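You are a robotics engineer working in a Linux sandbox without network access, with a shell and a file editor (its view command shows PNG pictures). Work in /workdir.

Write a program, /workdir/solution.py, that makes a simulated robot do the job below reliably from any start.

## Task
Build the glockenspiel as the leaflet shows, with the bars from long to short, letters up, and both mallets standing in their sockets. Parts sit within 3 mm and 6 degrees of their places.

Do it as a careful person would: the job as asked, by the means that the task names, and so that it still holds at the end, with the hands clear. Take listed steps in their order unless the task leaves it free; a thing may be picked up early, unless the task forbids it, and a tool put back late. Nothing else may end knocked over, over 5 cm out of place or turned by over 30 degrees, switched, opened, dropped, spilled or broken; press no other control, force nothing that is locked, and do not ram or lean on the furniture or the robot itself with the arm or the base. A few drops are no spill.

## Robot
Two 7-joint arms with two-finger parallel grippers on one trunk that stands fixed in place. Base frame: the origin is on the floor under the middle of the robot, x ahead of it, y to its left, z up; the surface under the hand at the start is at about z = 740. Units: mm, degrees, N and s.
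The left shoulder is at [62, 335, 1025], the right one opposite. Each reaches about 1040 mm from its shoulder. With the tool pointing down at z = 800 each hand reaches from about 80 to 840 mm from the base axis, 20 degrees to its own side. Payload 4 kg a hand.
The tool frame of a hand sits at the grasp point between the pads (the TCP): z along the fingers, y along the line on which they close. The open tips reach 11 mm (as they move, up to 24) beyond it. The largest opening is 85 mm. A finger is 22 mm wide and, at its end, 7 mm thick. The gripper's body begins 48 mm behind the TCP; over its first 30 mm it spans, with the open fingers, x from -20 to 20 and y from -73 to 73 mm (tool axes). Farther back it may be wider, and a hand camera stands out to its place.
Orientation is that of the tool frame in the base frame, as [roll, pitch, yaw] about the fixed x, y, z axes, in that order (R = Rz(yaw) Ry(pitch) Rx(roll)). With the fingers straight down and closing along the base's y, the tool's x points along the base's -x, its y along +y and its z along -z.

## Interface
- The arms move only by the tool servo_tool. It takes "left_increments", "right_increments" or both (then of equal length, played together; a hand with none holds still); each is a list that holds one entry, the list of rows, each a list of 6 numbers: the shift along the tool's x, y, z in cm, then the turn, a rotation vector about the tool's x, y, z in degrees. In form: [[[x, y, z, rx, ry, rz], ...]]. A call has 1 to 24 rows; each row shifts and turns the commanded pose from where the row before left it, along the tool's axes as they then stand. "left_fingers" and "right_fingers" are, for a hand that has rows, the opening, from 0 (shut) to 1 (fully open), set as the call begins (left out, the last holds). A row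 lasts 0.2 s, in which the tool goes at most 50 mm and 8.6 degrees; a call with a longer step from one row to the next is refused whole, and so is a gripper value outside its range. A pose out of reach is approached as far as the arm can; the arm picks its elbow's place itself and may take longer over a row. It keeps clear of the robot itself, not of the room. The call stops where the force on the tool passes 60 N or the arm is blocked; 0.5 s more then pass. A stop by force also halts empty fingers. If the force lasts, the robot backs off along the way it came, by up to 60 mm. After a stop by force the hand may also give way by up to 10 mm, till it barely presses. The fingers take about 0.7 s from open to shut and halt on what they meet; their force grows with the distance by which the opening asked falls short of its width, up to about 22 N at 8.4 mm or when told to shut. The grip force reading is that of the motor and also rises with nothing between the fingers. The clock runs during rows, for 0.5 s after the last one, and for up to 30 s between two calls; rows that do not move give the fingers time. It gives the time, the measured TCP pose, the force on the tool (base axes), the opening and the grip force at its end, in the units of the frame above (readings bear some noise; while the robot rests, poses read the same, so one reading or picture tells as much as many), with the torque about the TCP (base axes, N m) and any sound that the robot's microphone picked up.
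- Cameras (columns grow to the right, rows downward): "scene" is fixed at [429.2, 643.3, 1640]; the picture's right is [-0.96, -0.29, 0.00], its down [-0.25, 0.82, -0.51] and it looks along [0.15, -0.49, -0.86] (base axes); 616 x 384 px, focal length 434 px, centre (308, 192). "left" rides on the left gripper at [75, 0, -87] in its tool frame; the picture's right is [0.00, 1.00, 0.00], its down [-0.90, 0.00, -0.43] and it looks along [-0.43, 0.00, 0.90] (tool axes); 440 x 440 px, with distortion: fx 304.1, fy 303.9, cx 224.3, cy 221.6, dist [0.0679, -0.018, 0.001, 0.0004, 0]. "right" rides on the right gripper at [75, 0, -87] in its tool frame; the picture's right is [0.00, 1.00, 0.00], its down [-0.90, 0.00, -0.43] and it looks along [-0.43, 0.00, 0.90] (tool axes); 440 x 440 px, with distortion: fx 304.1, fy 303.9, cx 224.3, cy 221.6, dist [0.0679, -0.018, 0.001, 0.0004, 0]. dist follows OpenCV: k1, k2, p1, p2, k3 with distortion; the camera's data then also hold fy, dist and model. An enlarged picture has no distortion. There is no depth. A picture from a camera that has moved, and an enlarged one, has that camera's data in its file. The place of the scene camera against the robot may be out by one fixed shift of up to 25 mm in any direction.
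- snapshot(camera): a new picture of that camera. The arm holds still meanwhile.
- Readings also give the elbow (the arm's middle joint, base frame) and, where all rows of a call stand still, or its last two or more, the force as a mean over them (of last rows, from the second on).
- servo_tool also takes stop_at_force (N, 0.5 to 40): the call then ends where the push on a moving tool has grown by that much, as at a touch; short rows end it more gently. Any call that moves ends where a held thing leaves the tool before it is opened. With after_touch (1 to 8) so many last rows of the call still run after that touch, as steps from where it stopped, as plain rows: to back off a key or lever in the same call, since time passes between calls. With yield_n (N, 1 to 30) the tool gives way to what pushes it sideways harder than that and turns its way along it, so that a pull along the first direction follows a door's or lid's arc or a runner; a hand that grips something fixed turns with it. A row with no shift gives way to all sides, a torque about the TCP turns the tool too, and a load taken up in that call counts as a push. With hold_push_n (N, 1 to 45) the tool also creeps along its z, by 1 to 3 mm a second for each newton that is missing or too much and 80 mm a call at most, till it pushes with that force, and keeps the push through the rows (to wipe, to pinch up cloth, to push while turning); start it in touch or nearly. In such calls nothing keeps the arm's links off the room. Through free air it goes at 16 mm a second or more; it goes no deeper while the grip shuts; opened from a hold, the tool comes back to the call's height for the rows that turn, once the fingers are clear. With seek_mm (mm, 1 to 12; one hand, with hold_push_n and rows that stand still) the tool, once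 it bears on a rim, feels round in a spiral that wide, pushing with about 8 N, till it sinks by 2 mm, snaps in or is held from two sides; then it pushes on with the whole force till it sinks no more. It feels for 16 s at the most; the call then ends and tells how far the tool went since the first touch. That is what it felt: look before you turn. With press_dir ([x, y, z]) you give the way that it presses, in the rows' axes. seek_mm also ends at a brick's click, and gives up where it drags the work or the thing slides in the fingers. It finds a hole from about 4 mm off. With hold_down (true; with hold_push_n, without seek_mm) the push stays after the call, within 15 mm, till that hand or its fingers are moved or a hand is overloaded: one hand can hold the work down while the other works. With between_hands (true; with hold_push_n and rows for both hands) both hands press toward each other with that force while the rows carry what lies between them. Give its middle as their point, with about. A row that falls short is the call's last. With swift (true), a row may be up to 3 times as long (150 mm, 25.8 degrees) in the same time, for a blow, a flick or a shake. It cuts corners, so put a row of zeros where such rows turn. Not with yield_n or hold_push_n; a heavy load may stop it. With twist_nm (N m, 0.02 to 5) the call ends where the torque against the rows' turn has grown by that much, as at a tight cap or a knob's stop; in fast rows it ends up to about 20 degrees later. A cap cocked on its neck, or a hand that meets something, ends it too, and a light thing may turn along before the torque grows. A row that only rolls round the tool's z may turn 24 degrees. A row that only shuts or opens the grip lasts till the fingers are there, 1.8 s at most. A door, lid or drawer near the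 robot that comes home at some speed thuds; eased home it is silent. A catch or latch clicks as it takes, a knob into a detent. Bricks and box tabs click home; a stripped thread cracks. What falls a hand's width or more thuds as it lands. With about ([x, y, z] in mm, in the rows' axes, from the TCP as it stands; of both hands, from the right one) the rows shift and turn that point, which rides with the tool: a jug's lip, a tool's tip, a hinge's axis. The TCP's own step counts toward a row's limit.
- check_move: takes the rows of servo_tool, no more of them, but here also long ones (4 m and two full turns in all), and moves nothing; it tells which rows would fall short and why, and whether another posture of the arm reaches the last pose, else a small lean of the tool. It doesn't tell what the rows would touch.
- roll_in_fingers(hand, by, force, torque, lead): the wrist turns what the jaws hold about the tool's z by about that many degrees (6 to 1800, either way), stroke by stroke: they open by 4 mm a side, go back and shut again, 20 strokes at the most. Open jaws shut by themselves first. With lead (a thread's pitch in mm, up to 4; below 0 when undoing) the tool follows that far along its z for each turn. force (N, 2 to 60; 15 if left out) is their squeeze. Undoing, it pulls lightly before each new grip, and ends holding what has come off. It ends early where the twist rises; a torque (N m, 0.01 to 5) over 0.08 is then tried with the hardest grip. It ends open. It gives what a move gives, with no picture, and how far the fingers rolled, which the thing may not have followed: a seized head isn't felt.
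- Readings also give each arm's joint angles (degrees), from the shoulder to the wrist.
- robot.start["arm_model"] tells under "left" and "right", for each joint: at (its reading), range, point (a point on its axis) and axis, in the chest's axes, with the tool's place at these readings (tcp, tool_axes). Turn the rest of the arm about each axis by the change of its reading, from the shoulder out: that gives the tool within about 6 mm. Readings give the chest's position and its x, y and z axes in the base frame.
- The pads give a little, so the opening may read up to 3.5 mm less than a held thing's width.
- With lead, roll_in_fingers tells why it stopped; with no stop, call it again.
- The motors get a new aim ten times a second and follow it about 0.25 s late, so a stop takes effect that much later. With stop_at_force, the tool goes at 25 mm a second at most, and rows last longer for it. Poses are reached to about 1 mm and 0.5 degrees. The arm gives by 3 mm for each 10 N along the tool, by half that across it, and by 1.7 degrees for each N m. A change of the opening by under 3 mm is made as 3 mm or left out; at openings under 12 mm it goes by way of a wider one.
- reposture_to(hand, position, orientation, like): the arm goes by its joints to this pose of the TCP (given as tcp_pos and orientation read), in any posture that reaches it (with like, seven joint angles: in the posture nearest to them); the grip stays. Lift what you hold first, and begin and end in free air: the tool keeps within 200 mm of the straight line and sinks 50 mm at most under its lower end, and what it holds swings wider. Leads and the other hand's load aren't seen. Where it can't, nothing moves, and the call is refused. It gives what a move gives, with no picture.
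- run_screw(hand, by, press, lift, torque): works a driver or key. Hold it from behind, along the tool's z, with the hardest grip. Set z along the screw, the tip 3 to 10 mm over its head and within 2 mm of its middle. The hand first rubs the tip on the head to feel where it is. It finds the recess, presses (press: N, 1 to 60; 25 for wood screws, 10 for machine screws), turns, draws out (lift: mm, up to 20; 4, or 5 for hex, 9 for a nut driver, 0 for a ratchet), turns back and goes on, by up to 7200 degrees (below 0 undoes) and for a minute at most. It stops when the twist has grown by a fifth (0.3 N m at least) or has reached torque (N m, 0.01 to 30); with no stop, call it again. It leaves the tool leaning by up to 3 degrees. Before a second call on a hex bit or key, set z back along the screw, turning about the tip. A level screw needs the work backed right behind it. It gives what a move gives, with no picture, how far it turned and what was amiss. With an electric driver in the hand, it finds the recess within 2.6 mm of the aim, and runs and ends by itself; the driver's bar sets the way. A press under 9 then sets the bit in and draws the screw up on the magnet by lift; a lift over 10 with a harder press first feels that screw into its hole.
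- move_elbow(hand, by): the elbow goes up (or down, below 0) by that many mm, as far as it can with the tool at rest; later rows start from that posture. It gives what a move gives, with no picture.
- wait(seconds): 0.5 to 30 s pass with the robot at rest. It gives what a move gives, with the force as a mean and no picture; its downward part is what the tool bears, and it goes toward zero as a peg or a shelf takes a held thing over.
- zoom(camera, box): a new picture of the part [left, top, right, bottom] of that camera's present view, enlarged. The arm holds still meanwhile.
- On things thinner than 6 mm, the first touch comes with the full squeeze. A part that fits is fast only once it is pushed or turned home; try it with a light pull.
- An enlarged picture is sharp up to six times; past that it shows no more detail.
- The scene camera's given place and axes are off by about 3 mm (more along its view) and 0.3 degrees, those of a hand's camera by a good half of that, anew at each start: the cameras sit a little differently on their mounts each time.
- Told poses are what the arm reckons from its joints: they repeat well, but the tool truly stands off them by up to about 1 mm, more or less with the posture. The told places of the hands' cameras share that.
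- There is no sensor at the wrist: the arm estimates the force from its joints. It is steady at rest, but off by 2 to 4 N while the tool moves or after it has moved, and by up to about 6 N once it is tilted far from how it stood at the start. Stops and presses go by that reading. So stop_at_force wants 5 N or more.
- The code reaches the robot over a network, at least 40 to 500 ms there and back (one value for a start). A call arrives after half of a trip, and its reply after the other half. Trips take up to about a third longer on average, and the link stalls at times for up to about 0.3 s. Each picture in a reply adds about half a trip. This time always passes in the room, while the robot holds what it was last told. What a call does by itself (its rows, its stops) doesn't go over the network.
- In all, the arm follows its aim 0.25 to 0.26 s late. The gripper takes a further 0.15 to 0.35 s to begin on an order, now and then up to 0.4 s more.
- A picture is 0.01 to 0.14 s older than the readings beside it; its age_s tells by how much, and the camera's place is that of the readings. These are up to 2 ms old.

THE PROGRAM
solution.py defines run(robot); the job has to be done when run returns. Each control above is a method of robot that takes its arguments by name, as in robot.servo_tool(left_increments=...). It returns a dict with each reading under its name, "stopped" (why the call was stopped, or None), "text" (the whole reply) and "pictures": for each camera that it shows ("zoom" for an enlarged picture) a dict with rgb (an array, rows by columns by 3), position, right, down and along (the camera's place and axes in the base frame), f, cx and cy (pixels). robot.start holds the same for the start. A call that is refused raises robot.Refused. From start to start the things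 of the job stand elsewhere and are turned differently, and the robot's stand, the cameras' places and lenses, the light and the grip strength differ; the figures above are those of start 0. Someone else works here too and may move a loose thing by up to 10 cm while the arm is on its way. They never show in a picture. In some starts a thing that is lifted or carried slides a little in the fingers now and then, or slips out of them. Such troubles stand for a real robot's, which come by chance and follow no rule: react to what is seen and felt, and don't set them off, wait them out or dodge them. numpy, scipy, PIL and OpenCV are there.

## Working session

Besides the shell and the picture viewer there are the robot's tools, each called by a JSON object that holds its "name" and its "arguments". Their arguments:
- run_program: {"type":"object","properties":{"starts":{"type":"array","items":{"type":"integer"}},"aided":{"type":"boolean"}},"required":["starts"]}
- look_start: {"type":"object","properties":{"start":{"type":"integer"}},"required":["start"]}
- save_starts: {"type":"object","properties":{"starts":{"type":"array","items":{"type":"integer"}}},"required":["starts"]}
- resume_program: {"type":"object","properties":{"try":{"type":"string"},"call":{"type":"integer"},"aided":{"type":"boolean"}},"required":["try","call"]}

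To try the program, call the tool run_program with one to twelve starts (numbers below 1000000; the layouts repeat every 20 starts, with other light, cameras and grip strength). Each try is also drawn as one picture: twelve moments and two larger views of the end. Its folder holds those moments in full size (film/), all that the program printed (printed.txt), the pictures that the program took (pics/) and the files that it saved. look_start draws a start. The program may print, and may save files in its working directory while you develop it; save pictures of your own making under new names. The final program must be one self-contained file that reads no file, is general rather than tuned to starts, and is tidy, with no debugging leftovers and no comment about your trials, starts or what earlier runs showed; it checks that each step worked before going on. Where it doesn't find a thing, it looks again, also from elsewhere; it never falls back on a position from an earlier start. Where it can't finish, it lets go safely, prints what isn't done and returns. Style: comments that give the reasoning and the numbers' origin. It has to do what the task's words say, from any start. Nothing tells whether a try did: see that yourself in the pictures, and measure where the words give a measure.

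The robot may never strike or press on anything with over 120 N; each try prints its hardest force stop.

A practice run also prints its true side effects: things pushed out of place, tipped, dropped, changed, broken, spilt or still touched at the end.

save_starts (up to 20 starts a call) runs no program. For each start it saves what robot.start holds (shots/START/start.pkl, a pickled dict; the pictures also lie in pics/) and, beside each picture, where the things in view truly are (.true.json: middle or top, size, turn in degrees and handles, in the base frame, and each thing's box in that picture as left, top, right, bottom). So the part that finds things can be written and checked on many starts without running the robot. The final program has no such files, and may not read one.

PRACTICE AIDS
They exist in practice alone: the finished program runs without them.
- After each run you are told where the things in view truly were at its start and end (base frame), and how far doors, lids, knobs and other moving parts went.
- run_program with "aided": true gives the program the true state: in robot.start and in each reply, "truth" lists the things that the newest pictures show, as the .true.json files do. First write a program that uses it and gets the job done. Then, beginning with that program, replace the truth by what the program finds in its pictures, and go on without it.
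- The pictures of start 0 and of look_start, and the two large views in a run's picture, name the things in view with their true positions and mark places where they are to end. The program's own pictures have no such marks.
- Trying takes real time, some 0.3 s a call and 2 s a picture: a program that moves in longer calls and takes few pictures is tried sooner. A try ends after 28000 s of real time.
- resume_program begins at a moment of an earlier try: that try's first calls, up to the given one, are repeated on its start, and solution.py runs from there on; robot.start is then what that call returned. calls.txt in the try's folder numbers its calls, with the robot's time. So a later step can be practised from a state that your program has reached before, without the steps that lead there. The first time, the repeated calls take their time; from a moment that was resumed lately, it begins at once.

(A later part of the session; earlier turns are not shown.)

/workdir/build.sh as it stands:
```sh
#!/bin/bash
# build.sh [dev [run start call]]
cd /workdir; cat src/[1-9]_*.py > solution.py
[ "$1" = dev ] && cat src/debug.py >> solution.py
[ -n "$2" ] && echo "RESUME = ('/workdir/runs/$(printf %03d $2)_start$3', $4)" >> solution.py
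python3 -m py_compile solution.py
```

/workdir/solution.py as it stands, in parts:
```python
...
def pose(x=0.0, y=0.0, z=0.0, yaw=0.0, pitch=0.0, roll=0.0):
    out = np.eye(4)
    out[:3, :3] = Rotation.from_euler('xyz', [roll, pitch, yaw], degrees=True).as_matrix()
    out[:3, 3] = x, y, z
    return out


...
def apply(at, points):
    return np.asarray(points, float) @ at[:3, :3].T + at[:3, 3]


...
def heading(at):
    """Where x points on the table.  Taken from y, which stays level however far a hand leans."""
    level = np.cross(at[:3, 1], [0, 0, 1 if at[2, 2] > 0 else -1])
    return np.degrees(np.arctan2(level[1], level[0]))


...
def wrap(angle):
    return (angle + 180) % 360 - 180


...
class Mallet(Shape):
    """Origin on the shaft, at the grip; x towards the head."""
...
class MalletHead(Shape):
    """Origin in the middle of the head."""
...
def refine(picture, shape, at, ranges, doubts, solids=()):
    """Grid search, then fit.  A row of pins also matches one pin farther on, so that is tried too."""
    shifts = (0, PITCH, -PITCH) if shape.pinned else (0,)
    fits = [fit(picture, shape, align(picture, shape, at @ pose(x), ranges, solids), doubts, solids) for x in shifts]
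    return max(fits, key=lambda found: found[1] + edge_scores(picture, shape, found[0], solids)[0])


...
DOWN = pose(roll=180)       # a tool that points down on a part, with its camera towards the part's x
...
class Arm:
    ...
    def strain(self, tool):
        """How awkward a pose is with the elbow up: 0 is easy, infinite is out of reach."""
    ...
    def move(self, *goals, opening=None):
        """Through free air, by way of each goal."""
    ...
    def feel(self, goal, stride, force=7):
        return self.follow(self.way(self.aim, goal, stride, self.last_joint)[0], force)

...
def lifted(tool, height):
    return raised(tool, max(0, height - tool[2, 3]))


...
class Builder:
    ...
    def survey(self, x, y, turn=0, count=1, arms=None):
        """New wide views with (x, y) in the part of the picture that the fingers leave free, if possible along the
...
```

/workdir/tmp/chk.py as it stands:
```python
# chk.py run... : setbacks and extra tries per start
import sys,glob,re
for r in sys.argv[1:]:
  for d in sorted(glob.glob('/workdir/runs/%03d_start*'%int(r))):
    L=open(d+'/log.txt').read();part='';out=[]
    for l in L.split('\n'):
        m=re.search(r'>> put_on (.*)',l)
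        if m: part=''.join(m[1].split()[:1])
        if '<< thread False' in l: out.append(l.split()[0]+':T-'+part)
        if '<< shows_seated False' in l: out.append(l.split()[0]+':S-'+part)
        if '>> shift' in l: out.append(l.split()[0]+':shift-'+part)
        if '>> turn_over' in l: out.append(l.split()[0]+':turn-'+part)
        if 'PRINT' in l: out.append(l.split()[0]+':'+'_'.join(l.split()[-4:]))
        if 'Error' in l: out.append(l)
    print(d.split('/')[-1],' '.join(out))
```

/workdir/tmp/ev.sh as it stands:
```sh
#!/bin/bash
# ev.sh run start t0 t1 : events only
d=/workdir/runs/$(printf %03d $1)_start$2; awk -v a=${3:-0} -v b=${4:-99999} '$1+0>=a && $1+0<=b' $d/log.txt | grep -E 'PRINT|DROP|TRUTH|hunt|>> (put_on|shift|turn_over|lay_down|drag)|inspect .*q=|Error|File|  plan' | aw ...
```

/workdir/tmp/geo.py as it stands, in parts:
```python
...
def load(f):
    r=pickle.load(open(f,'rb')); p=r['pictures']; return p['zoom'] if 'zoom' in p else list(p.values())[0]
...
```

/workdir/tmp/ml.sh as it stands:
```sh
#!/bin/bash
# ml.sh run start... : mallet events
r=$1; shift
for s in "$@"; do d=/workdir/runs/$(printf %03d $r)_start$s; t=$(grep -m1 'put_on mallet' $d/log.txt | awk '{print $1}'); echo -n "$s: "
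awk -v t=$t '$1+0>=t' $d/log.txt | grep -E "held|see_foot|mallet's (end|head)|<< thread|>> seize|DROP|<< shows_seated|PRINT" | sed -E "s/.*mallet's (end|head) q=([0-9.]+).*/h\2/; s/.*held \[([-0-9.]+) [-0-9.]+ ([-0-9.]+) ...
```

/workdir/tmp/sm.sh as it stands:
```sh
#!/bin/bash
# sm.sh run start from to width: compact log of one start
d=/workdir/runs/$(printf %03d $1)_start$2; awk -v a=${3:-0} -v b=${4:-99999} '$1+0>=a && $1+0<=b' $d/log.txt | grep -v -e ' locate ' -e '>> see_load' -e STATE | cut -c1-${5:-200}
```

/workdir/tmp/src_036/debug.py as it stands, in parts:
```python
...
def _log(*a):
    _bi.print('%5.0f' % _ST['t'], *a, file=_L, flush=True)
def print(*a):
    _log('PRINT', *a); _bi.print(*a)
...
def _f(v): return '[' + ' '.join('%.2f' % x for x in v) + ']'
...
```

```bash
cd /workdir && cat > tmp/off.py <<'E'
# off.py: offsets of bars and mallets against a frame pose fitted to all listed parts
import numpy as np
from scipy.optimize import least_squares
def R(a): a=np.radians(a); return np.array([[np.cos(a),-np.sin(a)],[np.sin(a),np.cos(a)]])
def go(name,fr,rails,bars,mal):
    def res(p):
        r=[(p[:2]+R(p[2])@(0,22.6)-fr[:2])]
        for q in rails: r.append(min((p[:2]+R(p[2])@(0,s*28.98)-q for s in(1,-1)),key=np.linalg.norm))
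        for q in bars:
            l=R(-p[2])@(np.array(q)-p[:2]); r.append(l-(np.round(l[0]/24.5)*24.5,0))
        return np.r_[np.concatenate(r),(p[2]-fr[2])*1.5]
    p=least_squares(res,np.r_[np.array(fr[:2])-R(fr[2])@(0,22.6),fr[2]]).x
    b=res(p)[:-1].reshape(-1,2)
    m=[min((R(-p[2])@(np.array(q)-p[:2])-(x,77.5) for x in(85.15,129.85)),key=np.linalg.norm) for q in mal]
    print(name,'bars',len(bars),'worst %.1f'%np.linalg.norm(b,axis=1).max(),'mallets',*['(%.1f %.1f)=%.1f'%(*v,np.linalg.norm(v)) for v in m]); return m
def pairs(s): return np.array(s.split(),float).reshape(-1,2)
if __name__=='__main__':
    import sys; M=[]
    for l in open(sys.argv[1]):
        n,f,r,b,m=l.split('|'); M+=go(n,np.array(f.split(),float),pairs(r),pairs(b),pairs(m))
    M=np.array(M);print('mean',M.mean(0),'rms',np.sqrt((M**2).sum(1).mean()))
E
cat > tmp/e37.txt <<'E'
64|607 -65 4|607 -59 611 -117|487 -96 511 -94 536 -92 560 -91 585 -90 609 -88 633 -86 658 -85 682 -84 707 -82 731 -80|691 -4 733 -2
65|506 56 54|548 26 501 60|525 42 539 63 553 83 568 103 582 123 595 143|537 193 512 156
66|492 103 13|504 52 490 109|378 52 402 58 425 63 449 69 473 74 497 81 521 86 545 92 568 97 592 104 616 109|605 187 562 178
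67|505 -48 -36|475 -90 509 -43|393 5 413 -9 432 -23 453 -37 472 -52 492 -66 512 -81 532 -95 552 -109 572 -123 592 -138|643 -79 604 -53
68|458 106 77|452 107 508 94|452 -18 458 5 464 29 469 53 475 76 480 101 486 125 491 149 498 172 503 196 509 220|434 246 421 202
69|393 -106 179|393 -112 394 -54|516 -87 491 -86 467 -85 442 -85 418 -85 394 -84 369 -83 344 -82 321 -82 296 -82 271 -81|259 -158 305 -161
70|499 -62 96|551 -56 493 -62|536 -181 522 -60 519 -35 516 -10 514 14 511 38 508 63|431 60 434 19
71|437 49 120|482 74 432 46|507 -25 494 -4 482 18 470 39 457 60 445 81 432 102 421 124 408 145 396 166|345 95 323 132
72|502 -58 -2|502 -52 500 -110|378 -77 403 -78 427 -78 452 -79 476 -80 501 -82 526 -82 550 -83 574 -84 599 -85 624 -85|635 -9 590 -8
73|376 -64 -121|382 -67 332 -37|421 52 408 32 395 12 382 -10 370 -31 357 -51 344 -73 332 -93 319 -115 305 -136 294 -157|377 -164 354 -202
74|632 -32 -169|623 19 634 -38|749 13 724 9 701 4 677 -1 652 -6 629 -10 604 -15 580 -19 556 -23 532 -29 508 -33|514 -112 557 -104
75|573 -9 -180|573 -16 573 42|646 14 622 13 573 13 548 13 525 13 500 12 475 12 451 13|442 -64 487 -66
E
python3 tmp/off.py tmp/e37.txt; python3 tmp/chk.py 37
```

```text
64 bars 11 worst 0.8 mallets (2.1 1.1)=2.3 (-0.6 0.4)=0.7
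65 bars 6 worst 1.0 mallets (-0.6 -0.4)=0.7 (-0.5 -1.5)=1.6
66 bars 11 worst 0.8 mallets (0.0 0.9)=0.9 (0.8 2.2)=2.3
67 bars 11 worst 0.8 mallets (-0.0 0.2)=0.2 (-2.1 -1.4)=2.6
68 bars 11 worst 0.9 mallets (0.9 1.0)=1.4 (-0.2 3.6)=3.6
69 bars 11 worst 0.9 mallets (3.0 -0.1)=3.0 (1.6 1.8)=2.4
70 bars 7 worst 0.8 mallets (-1.3 -0.5)=1.3 (2.4 1.1)=2.6
71 bars 10 worst 0.8 mallets (1.3 2.1)=2.5 (-0.3 2.6)=2.6
72 bars 11 worst 0.9 mallets (1.6 -0.7)=1.7 (1.3 -1.3)=1.8
73 bars 11 worst 1.2 mallets (0.3 -2.2)=2.2 (0.0 -2.2)=2.2
74 bars 11 worst 0.8 mallets (1.7 1.2)=2.1 (2.6 1.5)=3.0
75 bars 8 worst 0.9 mallets (1.6 -1.1)=2.0 (1.3 1.1)=1.8
mean [0.70260014 0.39690708] rms 2.133479723207346
037_start64 602:The_glockenspiel_is_built.
037_start65 452:T-90 664:The_glockenspiel_is_built.
037_start66 462:out_of_the_fingers 473:shift-mallet 574:The_glockenspiel_is_built.
037_start67 632:The_glockenspiel_is_built.
037_start68 757:The_glockenspiel_is_built.
037_start69 640:The_glockenspiel_is_built.
037_start70 835:The_glockenspiel_is_built.
037_start71 641:out_of_the_fingers 945:The_glockenspiel_is_built.
037_start72 678:out_of_the_fingers 740:The_glockenspiel_is_built.
037_start73 154:shift-130 304:shift-110 714:The_glockenspiel_is_built.
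037_start74 97:shift-pin 131:the_fallen_pin_rail 183:shift-pin 647:T-mallet 718:The_glockenspiel_is_built.
037_start75 128:out_in_the_fingers 129:out_of_the_fingers 155:shift-pin 628:The_glockenspiel_is_built.
```

```bash
cd /workdir && tmp/ev.sh 37 74 0 260 | head -40; tmp/ev.sh 37 75 0 200 | head -30; tmp/ml.sh 37 64 66 70 72
```

```text
 31 >> put_on pin rail 
 31 plan right [-2.4 0.0 27.6|180.0 -10.0 0.0]
 63 fit 3 inspect pin rail q=0.85 [630.1 -357.8 754.6|0.0 0.0 4.3]
 97 >> put_on pin rail 
 97 >> shift fallen pin rail 
 97 plan right [0.0 28.1 22.6|180.0 10.0 90.0]
 127 fit 9 inspect fallen pin rail q=0.80 [630.7 -219.3 740.6|-1.6 0.1 3.0]
 131 PRINT something is in the way of the fingers at the fallen pin rail
 142 hunt [11, 12] pin rail 0.71 [634.1 -35.2 767.4|0.0 0.0 7.8]
 142 hunt [11, 12] fallen pin rail
 162 hunt [13, 14] pin rail
 162 hunt [13, 14] fallen pin rail 0.87 [561.5 -191.9 738.0|0.0 0.0 3.2]
 183 hunt [15, 16] fallen pin rail
 183 >> shift fallen pin rail 
 183 plan right [0.0 28.1 22.6|180.0 10.0 90.0]
 204 fit 17 inspect fallen pin rail q=0.95 [561.3 -190.6 740.7|-2.6 0.1 3.4]
 212 >> lay_down right 
 227 plan right [2.4 -0.0 27.6|180.0 -10.0 180.0]
 232 fit 18 inspect pin rail q=0.79 [631.9 -359.8 753.7|-0.0 -0.0 -175.4]
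 30 >> put_on pin rail 
 30 plan right [0.0 0.0 26.1|180.0 0.0 0.0]
 60 fit 3 inspect pin rail q=0.88 [550.8 -257.9 754.0|0.0 -0.0 10.8]
 92 >> put_on pin rail 
 92 plan right [0.0 0.0 26.1|180.0 0.0 0.0]
 120 fit 9 inspect pin rail q=0.90 [559.9 -305.7 754.3|0.0 0.0 10.8]
 128 PRINT the pin rail is not to be made out in the fingers
 128 >> lay_down right 
 129 PRINT the pin rail slipped out of the fingers
 138 hunt [11, 12] pin rail 0.44 [557.7 -300.9 749.8|-67.8 1.4 11.9]
 138 hunt [11, 12] fallen pin rail 0.89 [556.8 -295.6 753.2|0.0 0.0 11.8] 0.91 [555.7 -295.0 755.9|0.0 0.0 11.6]
 155 hunt [13, 14] fallen pin rail 0.87 [556.9 -295.4 752.9|0.0 0.0 11.8] 0.87 [556.7 -295.4 752.3|0.0 0.0 11.8] 0.35 [555.5 -288.9 761.0|-29.8 0.6 -168.0] 0.87 [557.2 -295.0 753.4|0.0 0.0 1
 155 >> shift fallen pin rail 
 155 plan right [0.0 28.1 22.6|180.0 10.0 90.0]
 171 fit 15 inspect fallen pin rail q=0.98 [557.2 -295.1 755.2|-1.7 0.2 11.9]
 178 >> lay_down right 
 188 plan right [0.0 0.0 26.1|180.0 0.0 0.0]
 192 fit 16 inspect pin rail q=0.92 [561.9 -305.7 753.9|0.0 0.0 10.8]
64: ST | h1.00 (1.7 18.0 24.9) h1.00 (1.9 18.1 25.0) D 74F[-1.00 0.15] 76F[-1.60 -0.00] ST | h1.00 (1.4 19.0 25.0) h0.90 (1.7 18.1 25.1) D 81FNone h0.90 (1.7 17.9 25.9) D 84FNone h0.95 (2.0 17.6 25.5) D 87F[-0.70 -0.30] 89F[-1.30 -0.30] ST "is built." 
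66: ST | h1.00 (1.9 16.8 25.0)   462 servo 303 move r 21 [513.3 -303.4 940.3|179.7 24.4 -3.4] lag [124.17 463.62 97.91 2.23 -69.05 -13.94] w 0.0 F [-0.8, -2.6, -0.9] q [10, 43, 17, 68, -11, 94, 3] ey -282 stopped in row 5 (right hand): the held thing left the tool; the commanded pose is now the measured one ['heard: thud'] "the fingers" | | h1.00 (1.5 16.1 25.0) h1.00 (2.3 15.7 25.0) D 80F[-0.85 0.00] 82F[-1.60 0.00] ST | h1.00 (0.9 16.9 25.0) h0.90 (2.3 16.0 25.2) D 87F[-0.70 -0.30] 89F[-1.60 0.00] ST "is built." 
70: ST | h1.00 (1.8 18.1 25.1) h1.00 (2.9 19.0 25.0) D 88F[-0.55 -0.15] 90F[-1.15 -0.45] ST | h1.00 (1.9 19.6 25.2) h1.00 (3.1 19.9 25.1) D 95F[-1.15 0.00] 97F[-0.55 -0.45] ST "is built." 
72: ST | h1.00 (2.2 16.8 25.0) h1.00 (0.9 18.1 25.1) D 74F[-0.25 -0.15] 76F[-0.85 -0.90] ST | h1.00 (2.9 17.8 24.5)   678 servo 347 move r 14 [543.5 -451.1 940.6|179.9 23.2 5.6] lag [-141.97 68.51 -18.23 5.97 -28.85 42.94] w 0.0 F [1.3, -0.4, -2.5] q [-13, 48, -7, 57, 10, 97, 12] ey -408 stopped in row 5 (right hand): the held thing left the tool; the commanded pose is now the measured one ['heard: thud'] "the fingers" | h1.00 (1.2 16.8 25.2) h0.90 (2.0 18.7 25.3) D 92F[-1.00 0.15] 94F[-1.60 -0.30] ST "is built." 
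```

```bash
cd /workdir && sed -n 140,340p src/1_parts.py | sed -n '/^class Mallet/,$p' | head -90
```

```text
class Mallet(Shape):
    """Origin on the shaft, at the grip; x towards the head."""
    name, width, depth, leeway, turns = 'mallet', 2 * SHAFT_RADIUS, 9.5, 25, np.arange(0, 360, 2)
    rests, slope = (RIBS + SHAFT_RADIUS, 6.9, MAT + 6.9), -2.2      # off the ribs, the head props the shaft up
    tip, head = np.array([-100.0, 0, 0]), np.array([HEAD_AT - 100, 0, 0])    # held near its balance point
    # The solids are inscribed in shaft and head, or they would hide the mallet's own outline.
    solids = [box((tip[0] + 4, head[0]), (-2, 2), (-2, 2)), box(*[(-5.4, 5.4)] * 3, pose(*head))]
    patches = [('pale', [box((tip[0], head[0] - 10), (-3, 3), (-1, 1))]),
               ('red', [box((head[0] - 8, head[0] + 8), (-8, 8), (-1, 1))])]

    def outline(self, eye):
        ball = MalletHead().outline_at(pose(*self.head), eye)
        end = self.tip + (.7, 0, 0)                 # the tip is rounded off
        # Seen from the head's side, the shaft ends with the near half of the tip's rim; else with the far half.
        cap = arc(end, SHAFT_RADIUS - .2, ANY, 12, eye * (0, 1, 1) * np.sign(eye[0] - end[0]), (1, 0, 0), span=110)
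        cap[:, 6:9] = (-1, 0, 0)
        return np.vstack([ball, cap, rod(self.tip + (2, 0, 0), self.head - (12, 0, 0), SHAFT_RADIUS, eye, ANY)])


class MalletHead(Shape):
    """Origin in the middle of the head."""
    name, lining = "mallet's head", 'red'

    def outline(self, eye):
        return arc((0, 0, 0), HEAD_RADIUS, ANY, 36, np.cross(eye, (0, 1, 0)), eye)      # red bars may lie behind it


class MalletTip(Shape):
    """The last 20 mm of a mallet's shaft.  Origin in the middle of the head, which it swings about."""
    name = "mallet's tip"

    def outline(self, eye):
        rows = moved(Mallet().outline(eye + Mallet.head), pose(*-Mallet.head))
        return rows[rows[:, 0] < 20 - HEAD_AT]


class Frame(Shape):
    """The frame and what has been put on it.  Origin on the table, under the middle bar; x towards
    the short bars, y towards the sockets."""
    name, turns, rests = 'frame', np.arange(0, 360, 3), (0,)

    def __init__(self):
        self.fitted = []        # (part, its pose on the frame)

    @property
    def solids(self):
        walls = [box((-152, 152), (-6.5 * s, 10.2 * s), (-WALL_TOP, -.5), seat) for s, seat in zip((1, -1), Rail.seats)]
        gaps = [box(part.ends[:, 0], (-PITCH / 2, PITCH / 2), (0, 3), at)       # between the bars it is too dark to see
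                for part, at in self.fitted if isinstance(part, Bar)]
        return walls + gaps + self.posts + [solid for part, at in self.fitted for solid in part.solids_at(at)]

    @property
    def posts(self):
        return [box((x - 7, x + 7), (y - 7, y + 7), (SOCKET_TOP - 18, SOCKET_TOP - 1)) for x, y in SOCKETS]

    @property
    def patches(self):
        trough_and_plate = [box((-152, 152), (-28, 28), (0, 5)), box((74, 142), (28, 92), (0, 5))]
        return [('vivid', self.solids + trough_and_plate)]

    def outline(self, eye):
        rows, z = [], WALL_TOP - .2     # the walls' edges are a little rounded
        for s, bare in ((1, len(self.fitted) < 1), (-1, len(self.fitted) < 2)):
            for end, out, mix in ((152.7, 1, WARM), (133, -1, LIGHT)):
                y = RAIL_Y - SPREAD * s * end - 8
                rows.append(line((s * end, -y, z), (s * end, y, z), (s * out, 0, 0), mix, y / 8))
            # The sockets' plate blurs a wall's outer edge, and a rail covers its inner one.
            outer, inner = ((-151, 70 if s > 0 else 151), 10.7, 1, WARM), ((-131, 131), -7, -1, LIGHT)
            for ends, y, out, mix in (outer, inner) if bare else (outer,):
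                a, b = ((x, s * (RAIL_Y - SPREAD * x + y), z) for x in ends)
                rows.append(line(a, b, (0, s * out, 0), mix))
        # Where the eye sees a wall's outer face, there is wood on both sides of the edge.
        rows = [row for row in rows if not (np.allclose(row[0, 9:], WARM) and (eye - row[0, :3]) @ row[0, 6:9] > 10)]
        for x, y in SOCKETS:
            away = np.array([x - eye[0], y - eye[1], 0])
            rows.append(arc((x, y, SOCKET_TOP), 10.3, DARK, 18, away, span=190))
            if not any(np.allclose(at[:2, 3], (x, y)) for _, at in self.fitted):
                rows.append(arc((x, y, SOCKET_TOP - .5), 3.7, DARK, 12))
        # Bars and mallets have play, which would blur a close measurement.
        kinds = (Rail, Bar) if eye[2] > 250 else Rail
        rows += [part.outline_at(at, eye, fitted=True) for part, at in self.fitted if isinstance(part, kinds)]
        return np.vstack(rows)
```

```bash
cd /workdir && cat >> src/debug.py <<'E'
def _measure(self, tag=''):
    res = []
    for turn in (0, 90):
        c = apply(self.frame_at, (90, 50, 0))
        for picture in self.survey(*c[:2], turn):
            at, q = refine(picture, self.frame, self.frame_at, (8, 8, 0, 0, 0, 1.5), (3, 3, 3, .2, .2, 1)); row = []
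            for seat in self.standing:
                want = at @ seat @ pose(*Mallet.head)
                head, q2 = refine(picture, MalletHead(), want, (0, 10, 10, 0, 0, 0), (.01, 9, 9, 0, 0, 0))
                row += list((at[:3, :3].T @ (head - want)[:3, 3])[:2])
            res.append(row); _log('  lean view', picture.n, 'q=%.2f' % q, _f(row))
    m = np.mean(res, 0).reshape(-1, 2); _log('LEAN', tag, *['%s=%.2f' % (_f(v), np.linalg.norm(v)) for v in m]); return m
_put_on3 = Builder.put_on
def _put_on4(self, part, seat):
    if globals().get('ONLY') and not isinstance(part, Mallet): return True
    ok = _put_on3(self, part, seat)
    if globals().get('LEAN') and len(self.standing) == 2: _measure(self); globals().get('AFTER', lambda s: 0)(self)
    return ok
Builder.put_on = _put_on4
E
./build.sh dev && echo "ONLY=True; LEAN=True" >> solution.py
```

```text
(no output)
```

{"name": "run_program", "arguments": {"starts": [68,69,74,67], "aided": true}}

```text
start 68: the program ran to its end; ended at 185 s after 80 calls; force stops 0; side effects: none; picture: runs/038_start68/film.png
truly, at the start (base frame, mm): glockenspiel frame middle [457.0, 106.0, 763.0], turned 77.0 degrees; pin rail middle [535.0, -161.0, 768.0], turned -1.0 degrees; pin rail middle [534.0, -211.0, 768.0], turned -1.0 degrees; long red chime bar middle [587.0, 419.0, 756.0], turned -90.0 degrees; long orange chime bar middle [423.0, 419.0, 756.0], turned -90.0 degrees; long yellow chime bar middle [454.0, -106.0, 756.0], turned -91.0 degrees; long green chime bar middle [423.0, 319.0, 756.0], turned -90.0 degrees; teal chime bar middle [587.0, 519.0, 756.0], turned -90.0 degrees; blue chime bar middle [423.0, 519.0, 756.0], turned -90.0 degrees; purple chime bar middle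 [587.0, 319.0, 756.0], turned -90.0 degrees; short red chime bar middle [423.0, 369.0, 756.0], turned -90.0 degrees; short orange chime bar middle [587.0, 469.0, 756.0], turned -90.0 degrees; short yellow chime bar middle [423.0, 469.0, 756.0], turned -90.0 degrees; short green chime bar middle [587.0, 369.0, 756.0], turned -90.0 degrees; wooden mallet middle [530.0, -264.0, 757.0], turned -91.0 degrees; wooden mallet middle [528.0, -309.0, 757.0], turned -91.0 degrees
truly, at the end (base frame, mm): glockenspiel frame middle [457.0, 106.0, 763.0], turned 77.0 degrees; pin rail middle [535.0, -161.0, 768.0], turned -1.0 degrees; pin rail middle [534.0, -211.0, 768.0], turned -1.0 degrees; long red chime bar middle [587.0, 419.0, 756.0], turned -90.0 degrees; long orange chime bar middle [423.0, 419.0, 756.0], turned -90.0 degrees; long yellow chime bar middle [454.0, -106.0, 756.0], turned -91.0 degrees; long green chime bar middle [423.0, 319.0, 756.0], turned -90.0 degrees; teal chime bar middle [587.0, 519.0, 756.0], turned -90.0 degrees; blue chime bar middle [423.0, 519.0, 756.0], turned -90.0 degrees; purple chime bar middle [587.0, 319.0, 756.0], turned -90.0 degrees; short red chime bar middle [423.0, 369.0, 756.0], turned -90.0 degrees; short orange chime bar middle [587.0, 469.0, 756.0], turned -90.0 degrees; short yellow chime bar middle [423.0, 469.0, 756.0], turned -90.0 degrees; short green chime bar middle [587.0, 369.0, 756.0], turned -90.0 degrees; wooden mallet middle [434.0, 247.0, 834.0], turned 42.0 degrees; wooden mallet middle [423.0, 202.0, 834.0], turned 43.0 degrees
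Not put on: 130 mm red bar, 125 mm orange bar, 120 mm yellow bar, 115 mm green bar, 110 mm teal bar, 105 mm blue bar, 100 mm purple bar, 95 mm red bar, 90 mm orange bar, 85 mm yellow bar, 80 mm green bar, mallet, mallet

start 69: the program ran to its end; ended at 157 s after 76 calls; force stops 0; side effects: none; picture: runs/038_start69/film.png
truly, at the start (base frame, mm): glockenspiel frame middle [394.0, -106.0, 763.0], turned 179.0 degrees; pin rail middle [401.0, -317.0, 768.0], turned 3.0 degrees; pin rail middle [403.0, -367.0, 768.0], turned 3.0 degrees; long red chime bar middle [500.0, 264.0, 756.0], turned -89.0 degrees; long orange chime bar middle [336.0, 259.0, 756.0], turned -89.0 degrees; long yellow chime bar middle [317.0, -268.0, 756.0], turned -87.0 degrees; long green chime bar middle [338.0, 160.0, 756.0], turned -89.0 degrees; teal chime bar middle [497.0, 364.0, 756.0], turned -89.0 degrees; blue chime bar middle [333.0, 359.0, 756.0], turned -89.0 degrees; purple chime bar middle [502.0, 164.0, 756.0], turned -89.0 degrees; short red chime bar middle [337.0, 209.0, 756.0], turned -89.0 degrees; short orange chime bar middle [498.0, 314.0, 756.0], turned -89.0 degrees; short yellow chime bar middle [334.0, 309.0, 756.0], turned -89.0 degrees; short green chime bar middle [501.0, 214.0, 756.0], turned -89.0 degrees; wooden mallet middle [403.0, -420.0, 757.0], turned -87.0 degrees; wooden mallet middle [405.0, -465.0, 757.0], turned -87.0 degrees
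truly, at the end (base frame, mm): glockenspiel frame middle [394.0, -106.0, 763.0], turned 179.0 degrees; pin rail middle [401.0, -316.0, 768.0], turned 3.0 degrees; pin rail middle [403.0, -366.0, 768.0], turned 3.0 degrees; long red chime bar middle [500.0, 264.0, 756.0], turned -89.0 degrees; long orange chime bar middle [336.0, 259.0, 756.0], turned -89.0 degrees; long yellow chime bar middle [316.0, -267.0, 756.0], turned -87.0 degrees; long green chime bar middle [338.0, 160.0, 756.0], turned -89.0 degrees; teal chime bar middle [497.0, 364.0, 756.0], turned -89.0 degrees; blue chime bar middle [333.0, 359.0, 756.0], turned -89.0 degrees; purple chime bar middle [502.0, 164.0, 756.0], turned -89.0 degrees; short red chime bar middle [337.0, 209.0, 756.0], turned -89.0 degrees; short orange chime bar middle [498.0, 314.0, 756.0], turned -89.0 degrees; short yellow chime bar middle [334.0, 309.0, 756.0], turned -89.0 degrees; short green chime bar middle [501.0, 214.0, 756.0], turned -89.0 degrees; wooden mallet middle [306.0, -160.0, 834.0], turned 24.0 degrees; wooden mallet middle [264.0, -160.0, 834.0], turned 39.0 degrees
Not put on: 130 mm red bar, 125 mm orange bar, 120 mm yellow bar, 115 mm green bar, 110 mm teal bar, 105 mm blue bar, 100 mm purple bar, 95 mm red bar, 90 mm orange bar, 85 mm yellow bar, 80 mm green bar, mallet, mallet

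start 74: the program ran to its end; ended at 179 s after 93 calls; force stops 0; side effects: none; picture: runs/038_start74/film.png
truly, at the start (base frame, mm): glockenspiel frame middle [633.0, -32.0, 763.0], turned -169.0 degrees; pin rail middle [629.0, -211.0, 747.0], turned 3.0 degrees; pin rail middle [629.0, -360.0, 768.0], turned 4.0 degrees; long red chime bar middle [687.0, 265.0, 756.0], turned -90.0 degrees; long orange chime bar middle [523.0, 265.0, 756.0], turned -90.0 degrees; long yellow chime bar middle [540.0, -263.0, 756.0], turned -86.0 degrees; long green chime bar middle [523.0, 165.0, 756.0], turned -90.0 degrees; teal chime bar middle [687.0, 365.0, 756.0], turned -90.0 degrees; blue chime bar middle [523.0, 365.0, 756.0], turned -90.0 degrees; purple chime bar middle [687.0, 165.0, 756.0], turned -90.0 degrees; short red chime bar middle [523.0, 215.0, 756.0], turned -90.0 degrees; short orange chime bar middle [687.0, 315.0, 756.0], turned -90.0 degrees; short yellow chime bar middle [523.0, 315.0, 756.0], turned -90.0 degrees; short green chime bar middle [687.0, 215.0, 756.0], turned -90.0 degrees; wooden mallet middle [630.0, -412.0, 757.0], turned -86.0 degrees; wooden mallet middle [633.0, -457.0, 757.0], turned -86.0 degrees
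truly, at the end (base frame, mm): glockenspiel frame middle [633.0, -32.0, 763.0], turned -169.0 degrees; pin rail middle [629.0, -211.0, 747.0], turned 3.0 degrees; pin rail middle [629.0, -359.0, 768.0], turned 4.0 degrees; long orange chime bar middle [523.0, 265.0, 756.0], turned -90.0 degrees; long yellow chime bar middle [539.0, -262.0, 756.0], turned -86.0 degrees; long green chime bar middle [523.0, 165.0, 756.0], turned -90.0 degrees; blue chime bar middle [523.0, 365.0, 756.0], turned -90.0 degrees; purple chime bar middle [687.0, 165.0, 756.0], turned -90.0 degrees; short red chime bar middle [523.0, 215.0, 756.0], turned -90.0 degrees; short green chime bar middle [687.0, 215.0, 756.0], turned -90.0 degrees; wooden mallet middle [513.0, -111.0, 834.0], turned -143.0 degrees; wooden mallet middle [558.0, -102.0, 834.0], turned -142.0 degrees; closet door middle [477.0, -766.0, 1056.0], slid to 880.0 (shut 0.0, open 880.0); rail and mallet board middle [628.0, -355.0, 748.0], turned -86.0 degrees; chime bar board middle [605.0, 265.0, 747.0], turned -90.0 degrees
truly, parts that move: closet door slides from 0 (shut) to 880 (open) mm: 880 at the start, 880 to 880 on the way, 880 at the end
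Not put on: 130 mm red bar, 125 mm orange bar, 120 mm yellow bar, 115 mm green bar, 110 mm teal bar, 105 mm blue bar, 100 mm purple bar, 95 mm red bar, 90 mm orange bar, 85 mm yellow bar, 80 mm green bar, mallet, mallet

start 67: the program ran to its end; ended at 170 s after 83 calls; force stops 0; side effects: none; picture: runs/038_start67/film.png
truly, at the start (base frame, mm): glockenspiel frame middle [504.0, -47.0, 763.0], turned -36.0 degrees; pin rail middle [468.0, -329.0, 768.0], turned -7.0 degrees; pin rail middle [498.0, -373.0, 768.0], turned -8.0 degrees; long red chime bar middle [598.0, 271.0, 756.0], turned -90.0 degrees; long orange chime bar middle [434.0, 271.0, 756.0], turned -90.0 degrees; long yellow chime bar middle [430.0, -260.0, 756.0], turned -98.0 degrees; long green chime bar middle [434.0, 171.0, 756.0], turned -90.0 degrees; teal chime bar middle [598.0, 371.0, 756.0], turned -90.0 degrees; blue chime bar middle [434.0, 371.0, 756.0], turned -90.0 degrees; purple chime bar middle [598.0, 171.0, 756.0], turned -90.0 degrees; short red chime bar middle [434.0, 221.0, 756.0], turned -90.0 degrees; short orange chime bar middle [598.0, 321.0, 756.0], turned -90.0 degrees; short yellow chime bar middle [434.0, 321.0, 756.0], turned -90.0 degrees; short green chime bar middle [598.0, 221.0, 756.0], turned -90.0 degrees; wooden mallet middle [488.0, -424.0, 757.0], turned -98.0 degrees; wooden mallet middle [482.0, -469.0, 757.0], turned -98.0 degrees
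truly, at the end (base frame, mm): glockenspiel frame middle [504.0, -47.0, 763.0], turned -36.0 degrees; pin rail middle [468.0, -331.0, 768.0], turned -8.0 degrees; pin rail middle [498.0, -375.0, 768.0], turned -8.0 degrees; long red chime bar middle [598.0, 271.0, 756.0], turned -90.0 degrees; long orange chime bar middle [434.0, 271.0, 756.0], turned -90.0 degrees; long yellow chime bar middle [430.0, -262.0, 756.0], turned -98.0 degrees; long green chime bar middle [434.0, 171.0, 756.0], turned -90.0 degrees; teal chime bar middle [598.0, 371.0, 756.0], turned -90.0 degrees; blue chime bar middle [434.0, 371.0, 756.0], turned -90.0 degrees; purple chime bar middle [598.0, 171.0, 756.0], turned -90.0 degrees; short red chime bar middle [434.0, 221.0, 756.0], turned -90.0 degrees; short orange chime bar middle [598.0, 321.0, 756.0], turned -90.0 degrees; short yellow chime bar middle [434.0, 321.0, 756.0], turned -90.0 degrees; short green chime bar middle [598.0, 221.0, 756.0], turned -90.0 degrees; wooden mallet middle [606.0, -52.0, 834.0], turned 21.0 degrees; wooden mallet middle [642.0, -79.0, 834.0], turned 21.0 degrees
Not put on: 130 mm red bar, 125 mm orange bar, 120 mm yellow bar, 115 mm green bar, 110 mm teal bar, 105 mm blue bar, 100 mm purple bar, 95 mm red bar, 90 mm orange bar, 85 mm yellow bar, 80 mm green bar, mallet, mallet
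```

```bash
cd /workdir && for s in 68 69 74 67; do echo $s; grep -E "lean view|LEAN" runs/038_start$s/log.txt; done; tmp/sm.sh 38 68 60 110 230 | grep -E "servo|held|see_foot" | tail -22
```

```text
68
  175   lean view 19 q=0.87 [3.92 -2.09 1.25 0.76]
  180   lean view 20 q=0.96 [3.51 -2.19 0.93 0.42]
  180 LEAN  [3.71 -2.14]=4.29 [1.09 0.59]=1.24
69
  150   lean view 23 q=0.93 [-3.43 3.00 3.40 -0.27]
  153   lean view 24 q=0.93 [-3.44 3.24 3.27 0.12]
  153 LEAN  [-3.44 3.12]=4.64 [3.34 -0.08]=3.34
74
  172   lean view 28 q=0.86 [3.45 -1.80 4.88 -0.72]
  176   lean view 29 q=0.97 [3.07 -1.11 4.15 -0.31]
  176 LEAN  [3.26 -1.45]=3.57 [4.52 -0.51]=4.54
67
  163   lean view 23 q=0.97 [0.40 0.25 1.25 -1.79]
  167   lean view 24 q=0.95 [0.15 0.36 1.33 -1.67]
  167 LEAN  [0.27 0.30]=0.41 [1.29 -1.73]=2.16
   62 servo 17 move r 15 [515.1 174.6 922.2|179.7 -44.9 122.5] lag [0.00 -0.13 1.39 -0.09 -0.16 -0.26] w 5.9 F [-3.1, -0.5, -0.1] q [21, 59, -19, 50, -29, 73, 99] ey -200  
   62    held [1.5 0.1 17.5|-180.0 25.0 0.0] mount [-0.00 -0.00 0.09]
   64 servo 19 move r 4 [439.9 232.2 894.5|179.9 -64.8 122.3] lag [-0.08 -0.70 0.77 0.09 -0.24 -0.09] w 5.9 F [-3.4, -1.2, -2.0] q [18, 66, -31, 64, -43, 61, 115] ey -217  
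   65 servo 20 follow r 1 [440.1 232.0 892.1|179.9 -64.8 122.3] lag [0.35 -0.64 0.27 0.09 -0.24 -0.09] w 5.9 F [-3.5, -1.2, -1.6] q [18, 67, -31, 64, -42, 60, 115] ey -217  
   66 servo 21 follow r 1 [439.9 232.4 889.4|-180.0 -64.8 122.2] lag [-0.10 -0.90 0.95 0.10 -0.24 -0.04] w 5.9 F [-3.3, -1.5, -1.1] q [18, 67, -31, 64, -42, 60, 115] ey -216  
   68 servo 22 follow r 1 [441.2 232.3 887.5|-180.0 -64.8 122.2] lag [-0.26 -0.17 0.39 0.10 -0.24 -0.04] w 5.9 F [-2.9, -1.4, -0.7] q [18, 67, -30, 64, -42, 61, 115] ey -215  
   69 servo 23 follow r 1 [441.2 232.3 887.6|180.0 -64.8 122.3] lag [-0.24 0.04 0.18 0.19 -0.24 -0.09] w 5.9 F [-2.9, -1.3, -0.6] q [18, 67, -30, 64, -42, 60, 115] ey -215  
   72 servo 24 follow r 6 [441.0 232.2 881.0|-180.0 -64.8 122.2] lag [0.13 -0.18 0.03 0.10 -0.24 -0.04] w 5.9 F [-3.3, -1.0, -0.2] q [18, 68, -31, 64, -42, 60, 116] ey -215  
   77 servo 25 follow r 24 [441.4 232.4 854.6|-180.0 -64.9 122.2] lag [1.43 0.26 -0.63 0.10 -0.14 -0.04] w 5.9 F [-3.8, -2.3, 2.7] q [18, 70, -31, 63, -42, 59, 118] ey -213  
   79 servo 26 follow r 4 [441.6 232.3 854.5|179.9 -65.2 122.5] lag [5.47 0.38 -2.72 0.27 0.16 -0.17] w 5.9 F [-4.7, -4.2, 9.3] q [18, 71, -31, 63, -42, 59, 118] ey -214  
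   79   fit 7 see_foot [-0.85 -0.75]
   85 servo 30 grip r 1 [441.5 232.0 853.3|-179.8 -65.2 122.2] lag [4.29 0.13 -2.39 0.30 0.16 -0.04] w 16.0 F [-3.4, -0.8, -0.5] q [17, 71, -31, 63, -42, 59, 118] ey -213  
   88 servo 32 move r 2 [467.9 189.6 869.6|180.0 -65.2 122.1] lag [-6.30 -0.16 2.84 0.01 0.16 -0.00] w 16.0 F [-4.0, -1.6, -0.7] q [13, 69, -30, 63, -40, 64, 118] ey -244  
   90 servo 33 move r 1 [467.8 189.4 876.7|180.0 -65.2 122.2] lag [0.08 -0.35 -0.26 0.10 0.16 -0.04] w 16.0 F [-3.9, -1.5, -0.9] q [13, 69, -30, 63, -40, 64, 117] ey -245  
   92 servo 34 move r 3 [514.4 172.1 918.1|179.9 -45.2 122.1] lag [-0.09 0.07 0.33 -0.09 0.16 -0.00] w 60.5 F [-4.1, -1.2, -1.6] q [21, 59, -20, 51, -29, 72, 99] ey -203  
   92   fit 9 see_foot [-0.85 -1.05]
  108 servo 37 move r 24 [553.0 -309.7 874.6|180.0 0.0 -1.7] lag [0.08 0.13 -0.65 0.00 -0.00 0.27] w 20.4 F [-0.2, 1.1, 0.0] q [23, 37, 34, 92, -24, 57, 17] ey -231  
```

```bash
cd /workdir && ./build.sh dev && cat >> solution.py <<'E'
ONLY=True; LEAN=True
def AFTER(self):
    arm=self.active
    for k,ang in enumerate((90,270,60,240,120,300,45,225,75,255,105,285,135,315)):
        for seat in self.standing:
            c=self.frame_at@seat@pose(*Mallet.head); d=heading(self.frame_at)+ang
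            u=pose(yaw=d)[:3,0]
            yaw=min((d+90,d-90),key=lambda y: arm.strain(pose(*c[:3,3],y)@DOWN)+abs(wrap(y))/360)
            def tool(s,z=0): return pose(*(c[:3,3]+u*(s-9.4-7.2)+(0,0,22+z)),yaw)@DOWN
            try:
                arm.move(lifted(arm.aim,990),tool(-7,50),tool(-7),opening=0)
                arm.feel(tool(5.5),1.5,5); arm.move(tool(-7),tool(-7,50))
            except Setback as s: _log('poke',s)
        _measure(self,'push %d'%ang)
E
```

```text
(no output)
```

{"name": "run_program", "arguments": {"starts": [67,72], "aided": true}}

```text
start 67: the program ran to its end; ended at 494 s after 222 calls; force stops 0; side effects: none; picture: runs/039_start67/film.png
truly, at the start (base frame, mm): glockenspiel frame middle [504.0, -47.0, 763.0], turned -36.0 degrees; pin rail middle [468.0, -329.0, 768.0], turned -7.0 degrees; pin rail middle [498.0, -373.0, 768.0], turned -8.0 degrees; long red chime bar middle [598.0, 271.0, 756.0], turned -90.0 degrees; long orange chime bar middle [434.0, 271.0, 756.0], turned -90.0 degrees; long yellow chime bar middle [430.0, -260.0, 756.0], turned -98.0 degrees; long green chime bar middle [434.0, 171.0, 756.0], turned -90.0 degrees; teal chime bar middle [598.0, 371.0, 756.0], turned -90.0 degrees; blue chime bar middle [434.0, 371.0, 756.0], turned -90.0 degrees; purple chime bar middle [598.0, 171.0, 756.0], turned -90.0 degrees; short red chime bar middle [434.0, 221.0, 756.0], turned -90.0 degrees; short orange chime bar middle [598.0, 321.0, 756.0], turned -90.0 degrees; short yellow chime bar middle [434.0, 321.0, 756.0], turned -90.0 degrees; short green chime bar middle [598.0, 221.0, 756.0], turned -90.0 degrees; wooden mallet middle [488.0, -424.0, 757.0], turned -98.0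 degrees; wooden mallet middle [482.0, -469.0, 757.0], turned -98.0 degrees
truly, at the end (base frame, mm): glockenspiel frame middle [507.0, -58.0, 763.0], turned -31.0 degrees; pin rail middle [468.0, -330.0, 768.0], turned -8.0 degrees; pin rail middle [498.0, -375.0, 768.0], turned -8.0 degrees; long red chime bar middle [598.0, 271.0, 756.0], turned -90.0 degrees; long orange chime bar middle [434.0, 271.0, 756.0], turned -90.0 degrees; long yellow chime bar middle [430.0, -262.0, 756.0], turned -98.0 degrees; long green chime bar middle [434.0, 171.0, 756.0], turned -90.0 degrees; teal chime bar middle [598.0, 371.0, 756.0], turned -90.0 degrees; blue chime bar middle [434.0, 371.0, 756.0], turned -90.0 degrees; purple chime bar middle [598.0, 171.0, 756.0], turned -90.0 degrees; short red chime bar middle [434.0, 221.0, 756.0], turned -90.0 degrees; short orange chime bar middle [598.0, 321.0, 756.0], turned -90.0 degrees; short yellow chime bar middle [434.0, 321.0, 756.0], turned -90.0 degrees; short green chime bar middle [598.0, 221.0, 756.0], turned -90.0 degrees; wooden mallet middle [607.0, -56.0, 834.0], turned 26.0 degrees; wooden mallet middle [648.0, -79.0, 834.0], turned 26.0 degrees
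Not put on: 130 mm red bar, 125 mm orange bar, 120 mm yellow bar, 115 mm green bar, 110 mm teal bar, 105 mm blue bar, 100 mm purple bar, 95 mm red bar, 90 mm orange bar, 85 mm yellow bar, 80 mm green bar, mallet, mallet

start 72: the program ran to its end; ended at 526 s after 220 calls; force stops 0; side effects: none; picture: runs/039_start72/film.png
truly, at the start (base frame, mm): glockenspiel frame middle [501.0, -58.0, 763.0], turned -2.0 degrees; pin rail middle [515.0, -313.0, 768.0], turned 3.0 degrees; pin rail middle [518.0, -363.0, 768.0], turned 3.0 degrees; long red chime bar middle [570.0, 260.0, 756.0], turned -93.0 degrees; long orange chime bar middle [407.0, 268.0, 756.0], turned -93.0 degrees; long yellow chime bar middle [431.0, -265.0, 756.0], turned -87.0 degrees; long green chime bar middle [401.0, 168.0, 756.0], turned -93.0 degrees; teal chime bar middle [575.0, 360.0, 756.0], turned -93.0 degrees; blue chime bar middle [412.0, 368.0, 756.0], turned -93.0 degrees; purple chime bar middle [565.0, 160.0, 756.0], turned -93.0 degrees; short red chime bar middle [404.0, 218.0, 756.0], turned -93.0 degrees; short orange chime bar middle [573.0, 310.0, 756.0], turned -93.0 degrees; short yellow chime bar middle [409.0, 318.0, 756.0], turned -93.0 degrees; short green chime bar middle [568.0, 210.0, 756.0], turned -93.0 degrees; wooden mallet middle [519.0, -416.0, 757.0], turned -87.0 degrees; wooden mallet middle [521.0, -460.0, 757.0], turned -87.0 degrees
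truly, at the end (base frame, mm): glockenspiel frame middle [502.0, -59.0, 763.0], turned -1.0 degrees; pin rail middle [515.0, -313.0, 768.0], turned 3.0 degrees; pin rail middle [518.0, -363.0, 768.0], turned 3.0 degrees; long red chime bar middle [570.0, 260.0, 756.0], turned -93.0 degrees; long orange chime bar middle [407.0, 268.0, 756.0], turned -93.0 degrees; long yellow chime bar middle [431.0, -265.0, 756.0], turned -87.0 degrees; long green chime bar middle [401.0, 168.0, 756.0], turned -93.0 degrees; teal chime bar middle [575.0, 360.0, 756.0], turned -93.0 degrees; blue chime bar middle [412.0, 368.0, 756.0], turned -93.0 degrees; purple chime bar middle [565.0, 160.0, 756.0], turned -93.0 degrees; short red chime bar middle [404.0, 218.0, 756.0], turned -93.0 degrees; short orange chime bar middle [573.0, 310.0, 756.0], turned -93.0 degrees; short yellow chime bar middle [409.0, 318.0, 756.0], turned -93.0 degrees; short green chime bar middle [568.0, 210.0, 756.0], turned -93.0 degrees; wooden mallet middle [632.0, -7.0, 834.0], turned 33.0 degrees; wooden mallet middle [588.0, -8.0, 834.0], turned -124.0 degrees
Not put on: 130 mm red bar, 125 mm orange bar, 120 mm yellow bar, 115 mm green bar, 110 mm teal bar, 105 mm blue bar, 100 mm purple bar, 95 mm red bar, 90 mm orange bar, 85 mm yellow bar, 80 mm green bar, mallet, mallet
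```

```bash
cd /workdir && for s in 67 72; do echo $s; grep -E "LEAN|poke" runs/039_start$s/log.txt; done
```

```text
67
  174 LEAN  [1.15 -4.15]=4.31 [2.19 0.89]=2.37
  197 LEAN push 90 [-1.95 -2.21]=2.94 [-1.30 -0.16]=1.31
  219 LEAN push 270 [-1.70 -4.42]=4.73 [0.26 -5.12]=5.12
  243 LEAN push 60 [5.17 1.18]=5.31 [5.63 0.91]=5.70
  266 LEAN push 240 [-0.07 -5.10]=5.10 [-0.47 -4.77]=4.79
  287 LEAN push 120 [-3.65 3.70]=5.20 [-3.83 3.23]=5.01
  308 LEAN push 300 [0.27 -0.52]=0.59 [1.42 -4.70]=4.91
  334 LEAN push 45 [-1.20 -2.23]=2.54 [-2.63 6.11]=6.66
  360 LEAN push 225 [-3.28 -1.52]=3.61 [-12.17 -0.48]=12.18
  383 LEAN push 75 [-2.48 1.52]=2.91 [-0.19 5.59]=5.60
  406 LEAN push 255 [-0.06 -0.95]=0.95 [-4.44 -1.44]=4.67
  427 LEAN push 105 [-4.71 0.32]=4.72 [-1.02 4.49]=4.60
  449 LEAN push 285 [1.65 -0.68]=1.78 [5.04 -0.78]=5.10
  470 LEAN push 135 [-3.64 -2.90]=4.66 [-2.33 4.70]=5.24
  490 LEAN push 315 [-0.15 -5.01]=5.01 [4.10 -3.30]=5.26
72
  200 LEAN  [0.23 -0.12]=0.27 [-1.26 1.58]=2.02
  222 LEAN push 90 [0.01 0.38]=0.38 [0.05 -3.63]=3.63
  245 LEAN push 270 [0.32 0.26]=0.41 [2.45 -4.53]=5.15
  268 LEAN push 60 [-0.04 -0.52]=0.52 [1.85 4.75]=5.10
  293 LEAN push 240 [-0.58 4.13]=4.17 [-3.70 -2.82]=4.65
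  315 LEAN push 120 [-0.88 4.71]=4.80 [-3.63 3.24]=4.87
  337 LEAN push 300 [4.28 -0.91]=4.38 [1.51 -4.77]=5.00
  363 LEAN push 45 [4.72 2.71]=5.44 [4.41 2.91]=5.29
  387 LEAN push 225 [-3.88 -2.62]=4.68 [-3.05 -3.96]=5.00
  410 LEAN push 75 [0.34 -3.35]=3.37 [-2.44 4.11]=4.78
  434 LEAN push 255 [0.31 -5.28]=5.29 [-3.53 -3.81]=5.19
  455 LEAN push 105 [-2.88 3.85]=4.81 [-3.40 3.61]=4.96
  477 LEAN push 285 [0.49 -5.32]=5.34 [-0.56 -5.10]=5.13
  500 LEAN push 135 [-4.04 1.94]=4.48 [-4.30 1.83]=4.67
  522 LEAN push 315 [-0.70 -0.22]=0.73 [1.22 -4.89]=5.04
```

```bash
cd /workdir; python3 - <<'E'
import json
T=json.load(open('start0/pics/000_scene.json')); print({k:(v if len(str(v))<200 else str(v)[:200]) for k,v in T.items()})
import glob
f=sorted(glob.glob('shots/0/**/*scene*.true.json',recursive=True))[0]
T=json.load(open(f)); print(type(T), T.keys() if isinstance(T,dict) else [t['name'] for t in T])
E
python3 -c "
import cv2
a=cv2.imread('/workdir/start0/pics/000_scene.png');print(a.shape);cv2.imwrite('/workdir/tmp/a.png',cv2.resize(a,None,fx=1200/a.shape[1],fy=1200/a.shape[1],interpolation=cv2.INTER_CUBIC))"
```

```text
{'position': [429.2, 643.3, 1640.0], 'right': [-0.9572, -0.2894, 0.0], 'down': [-0.2488, 0.8228, -0.5109], 'along': [0.1479, -0.4891, -0.8596], 'f': 434.0, 'cx': 308.0, 'cy': 192.0, 'age_s': 0.054}
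<class 'dict'> dict_keys(['time_s', 'things'])
(384, 616, 3)
```

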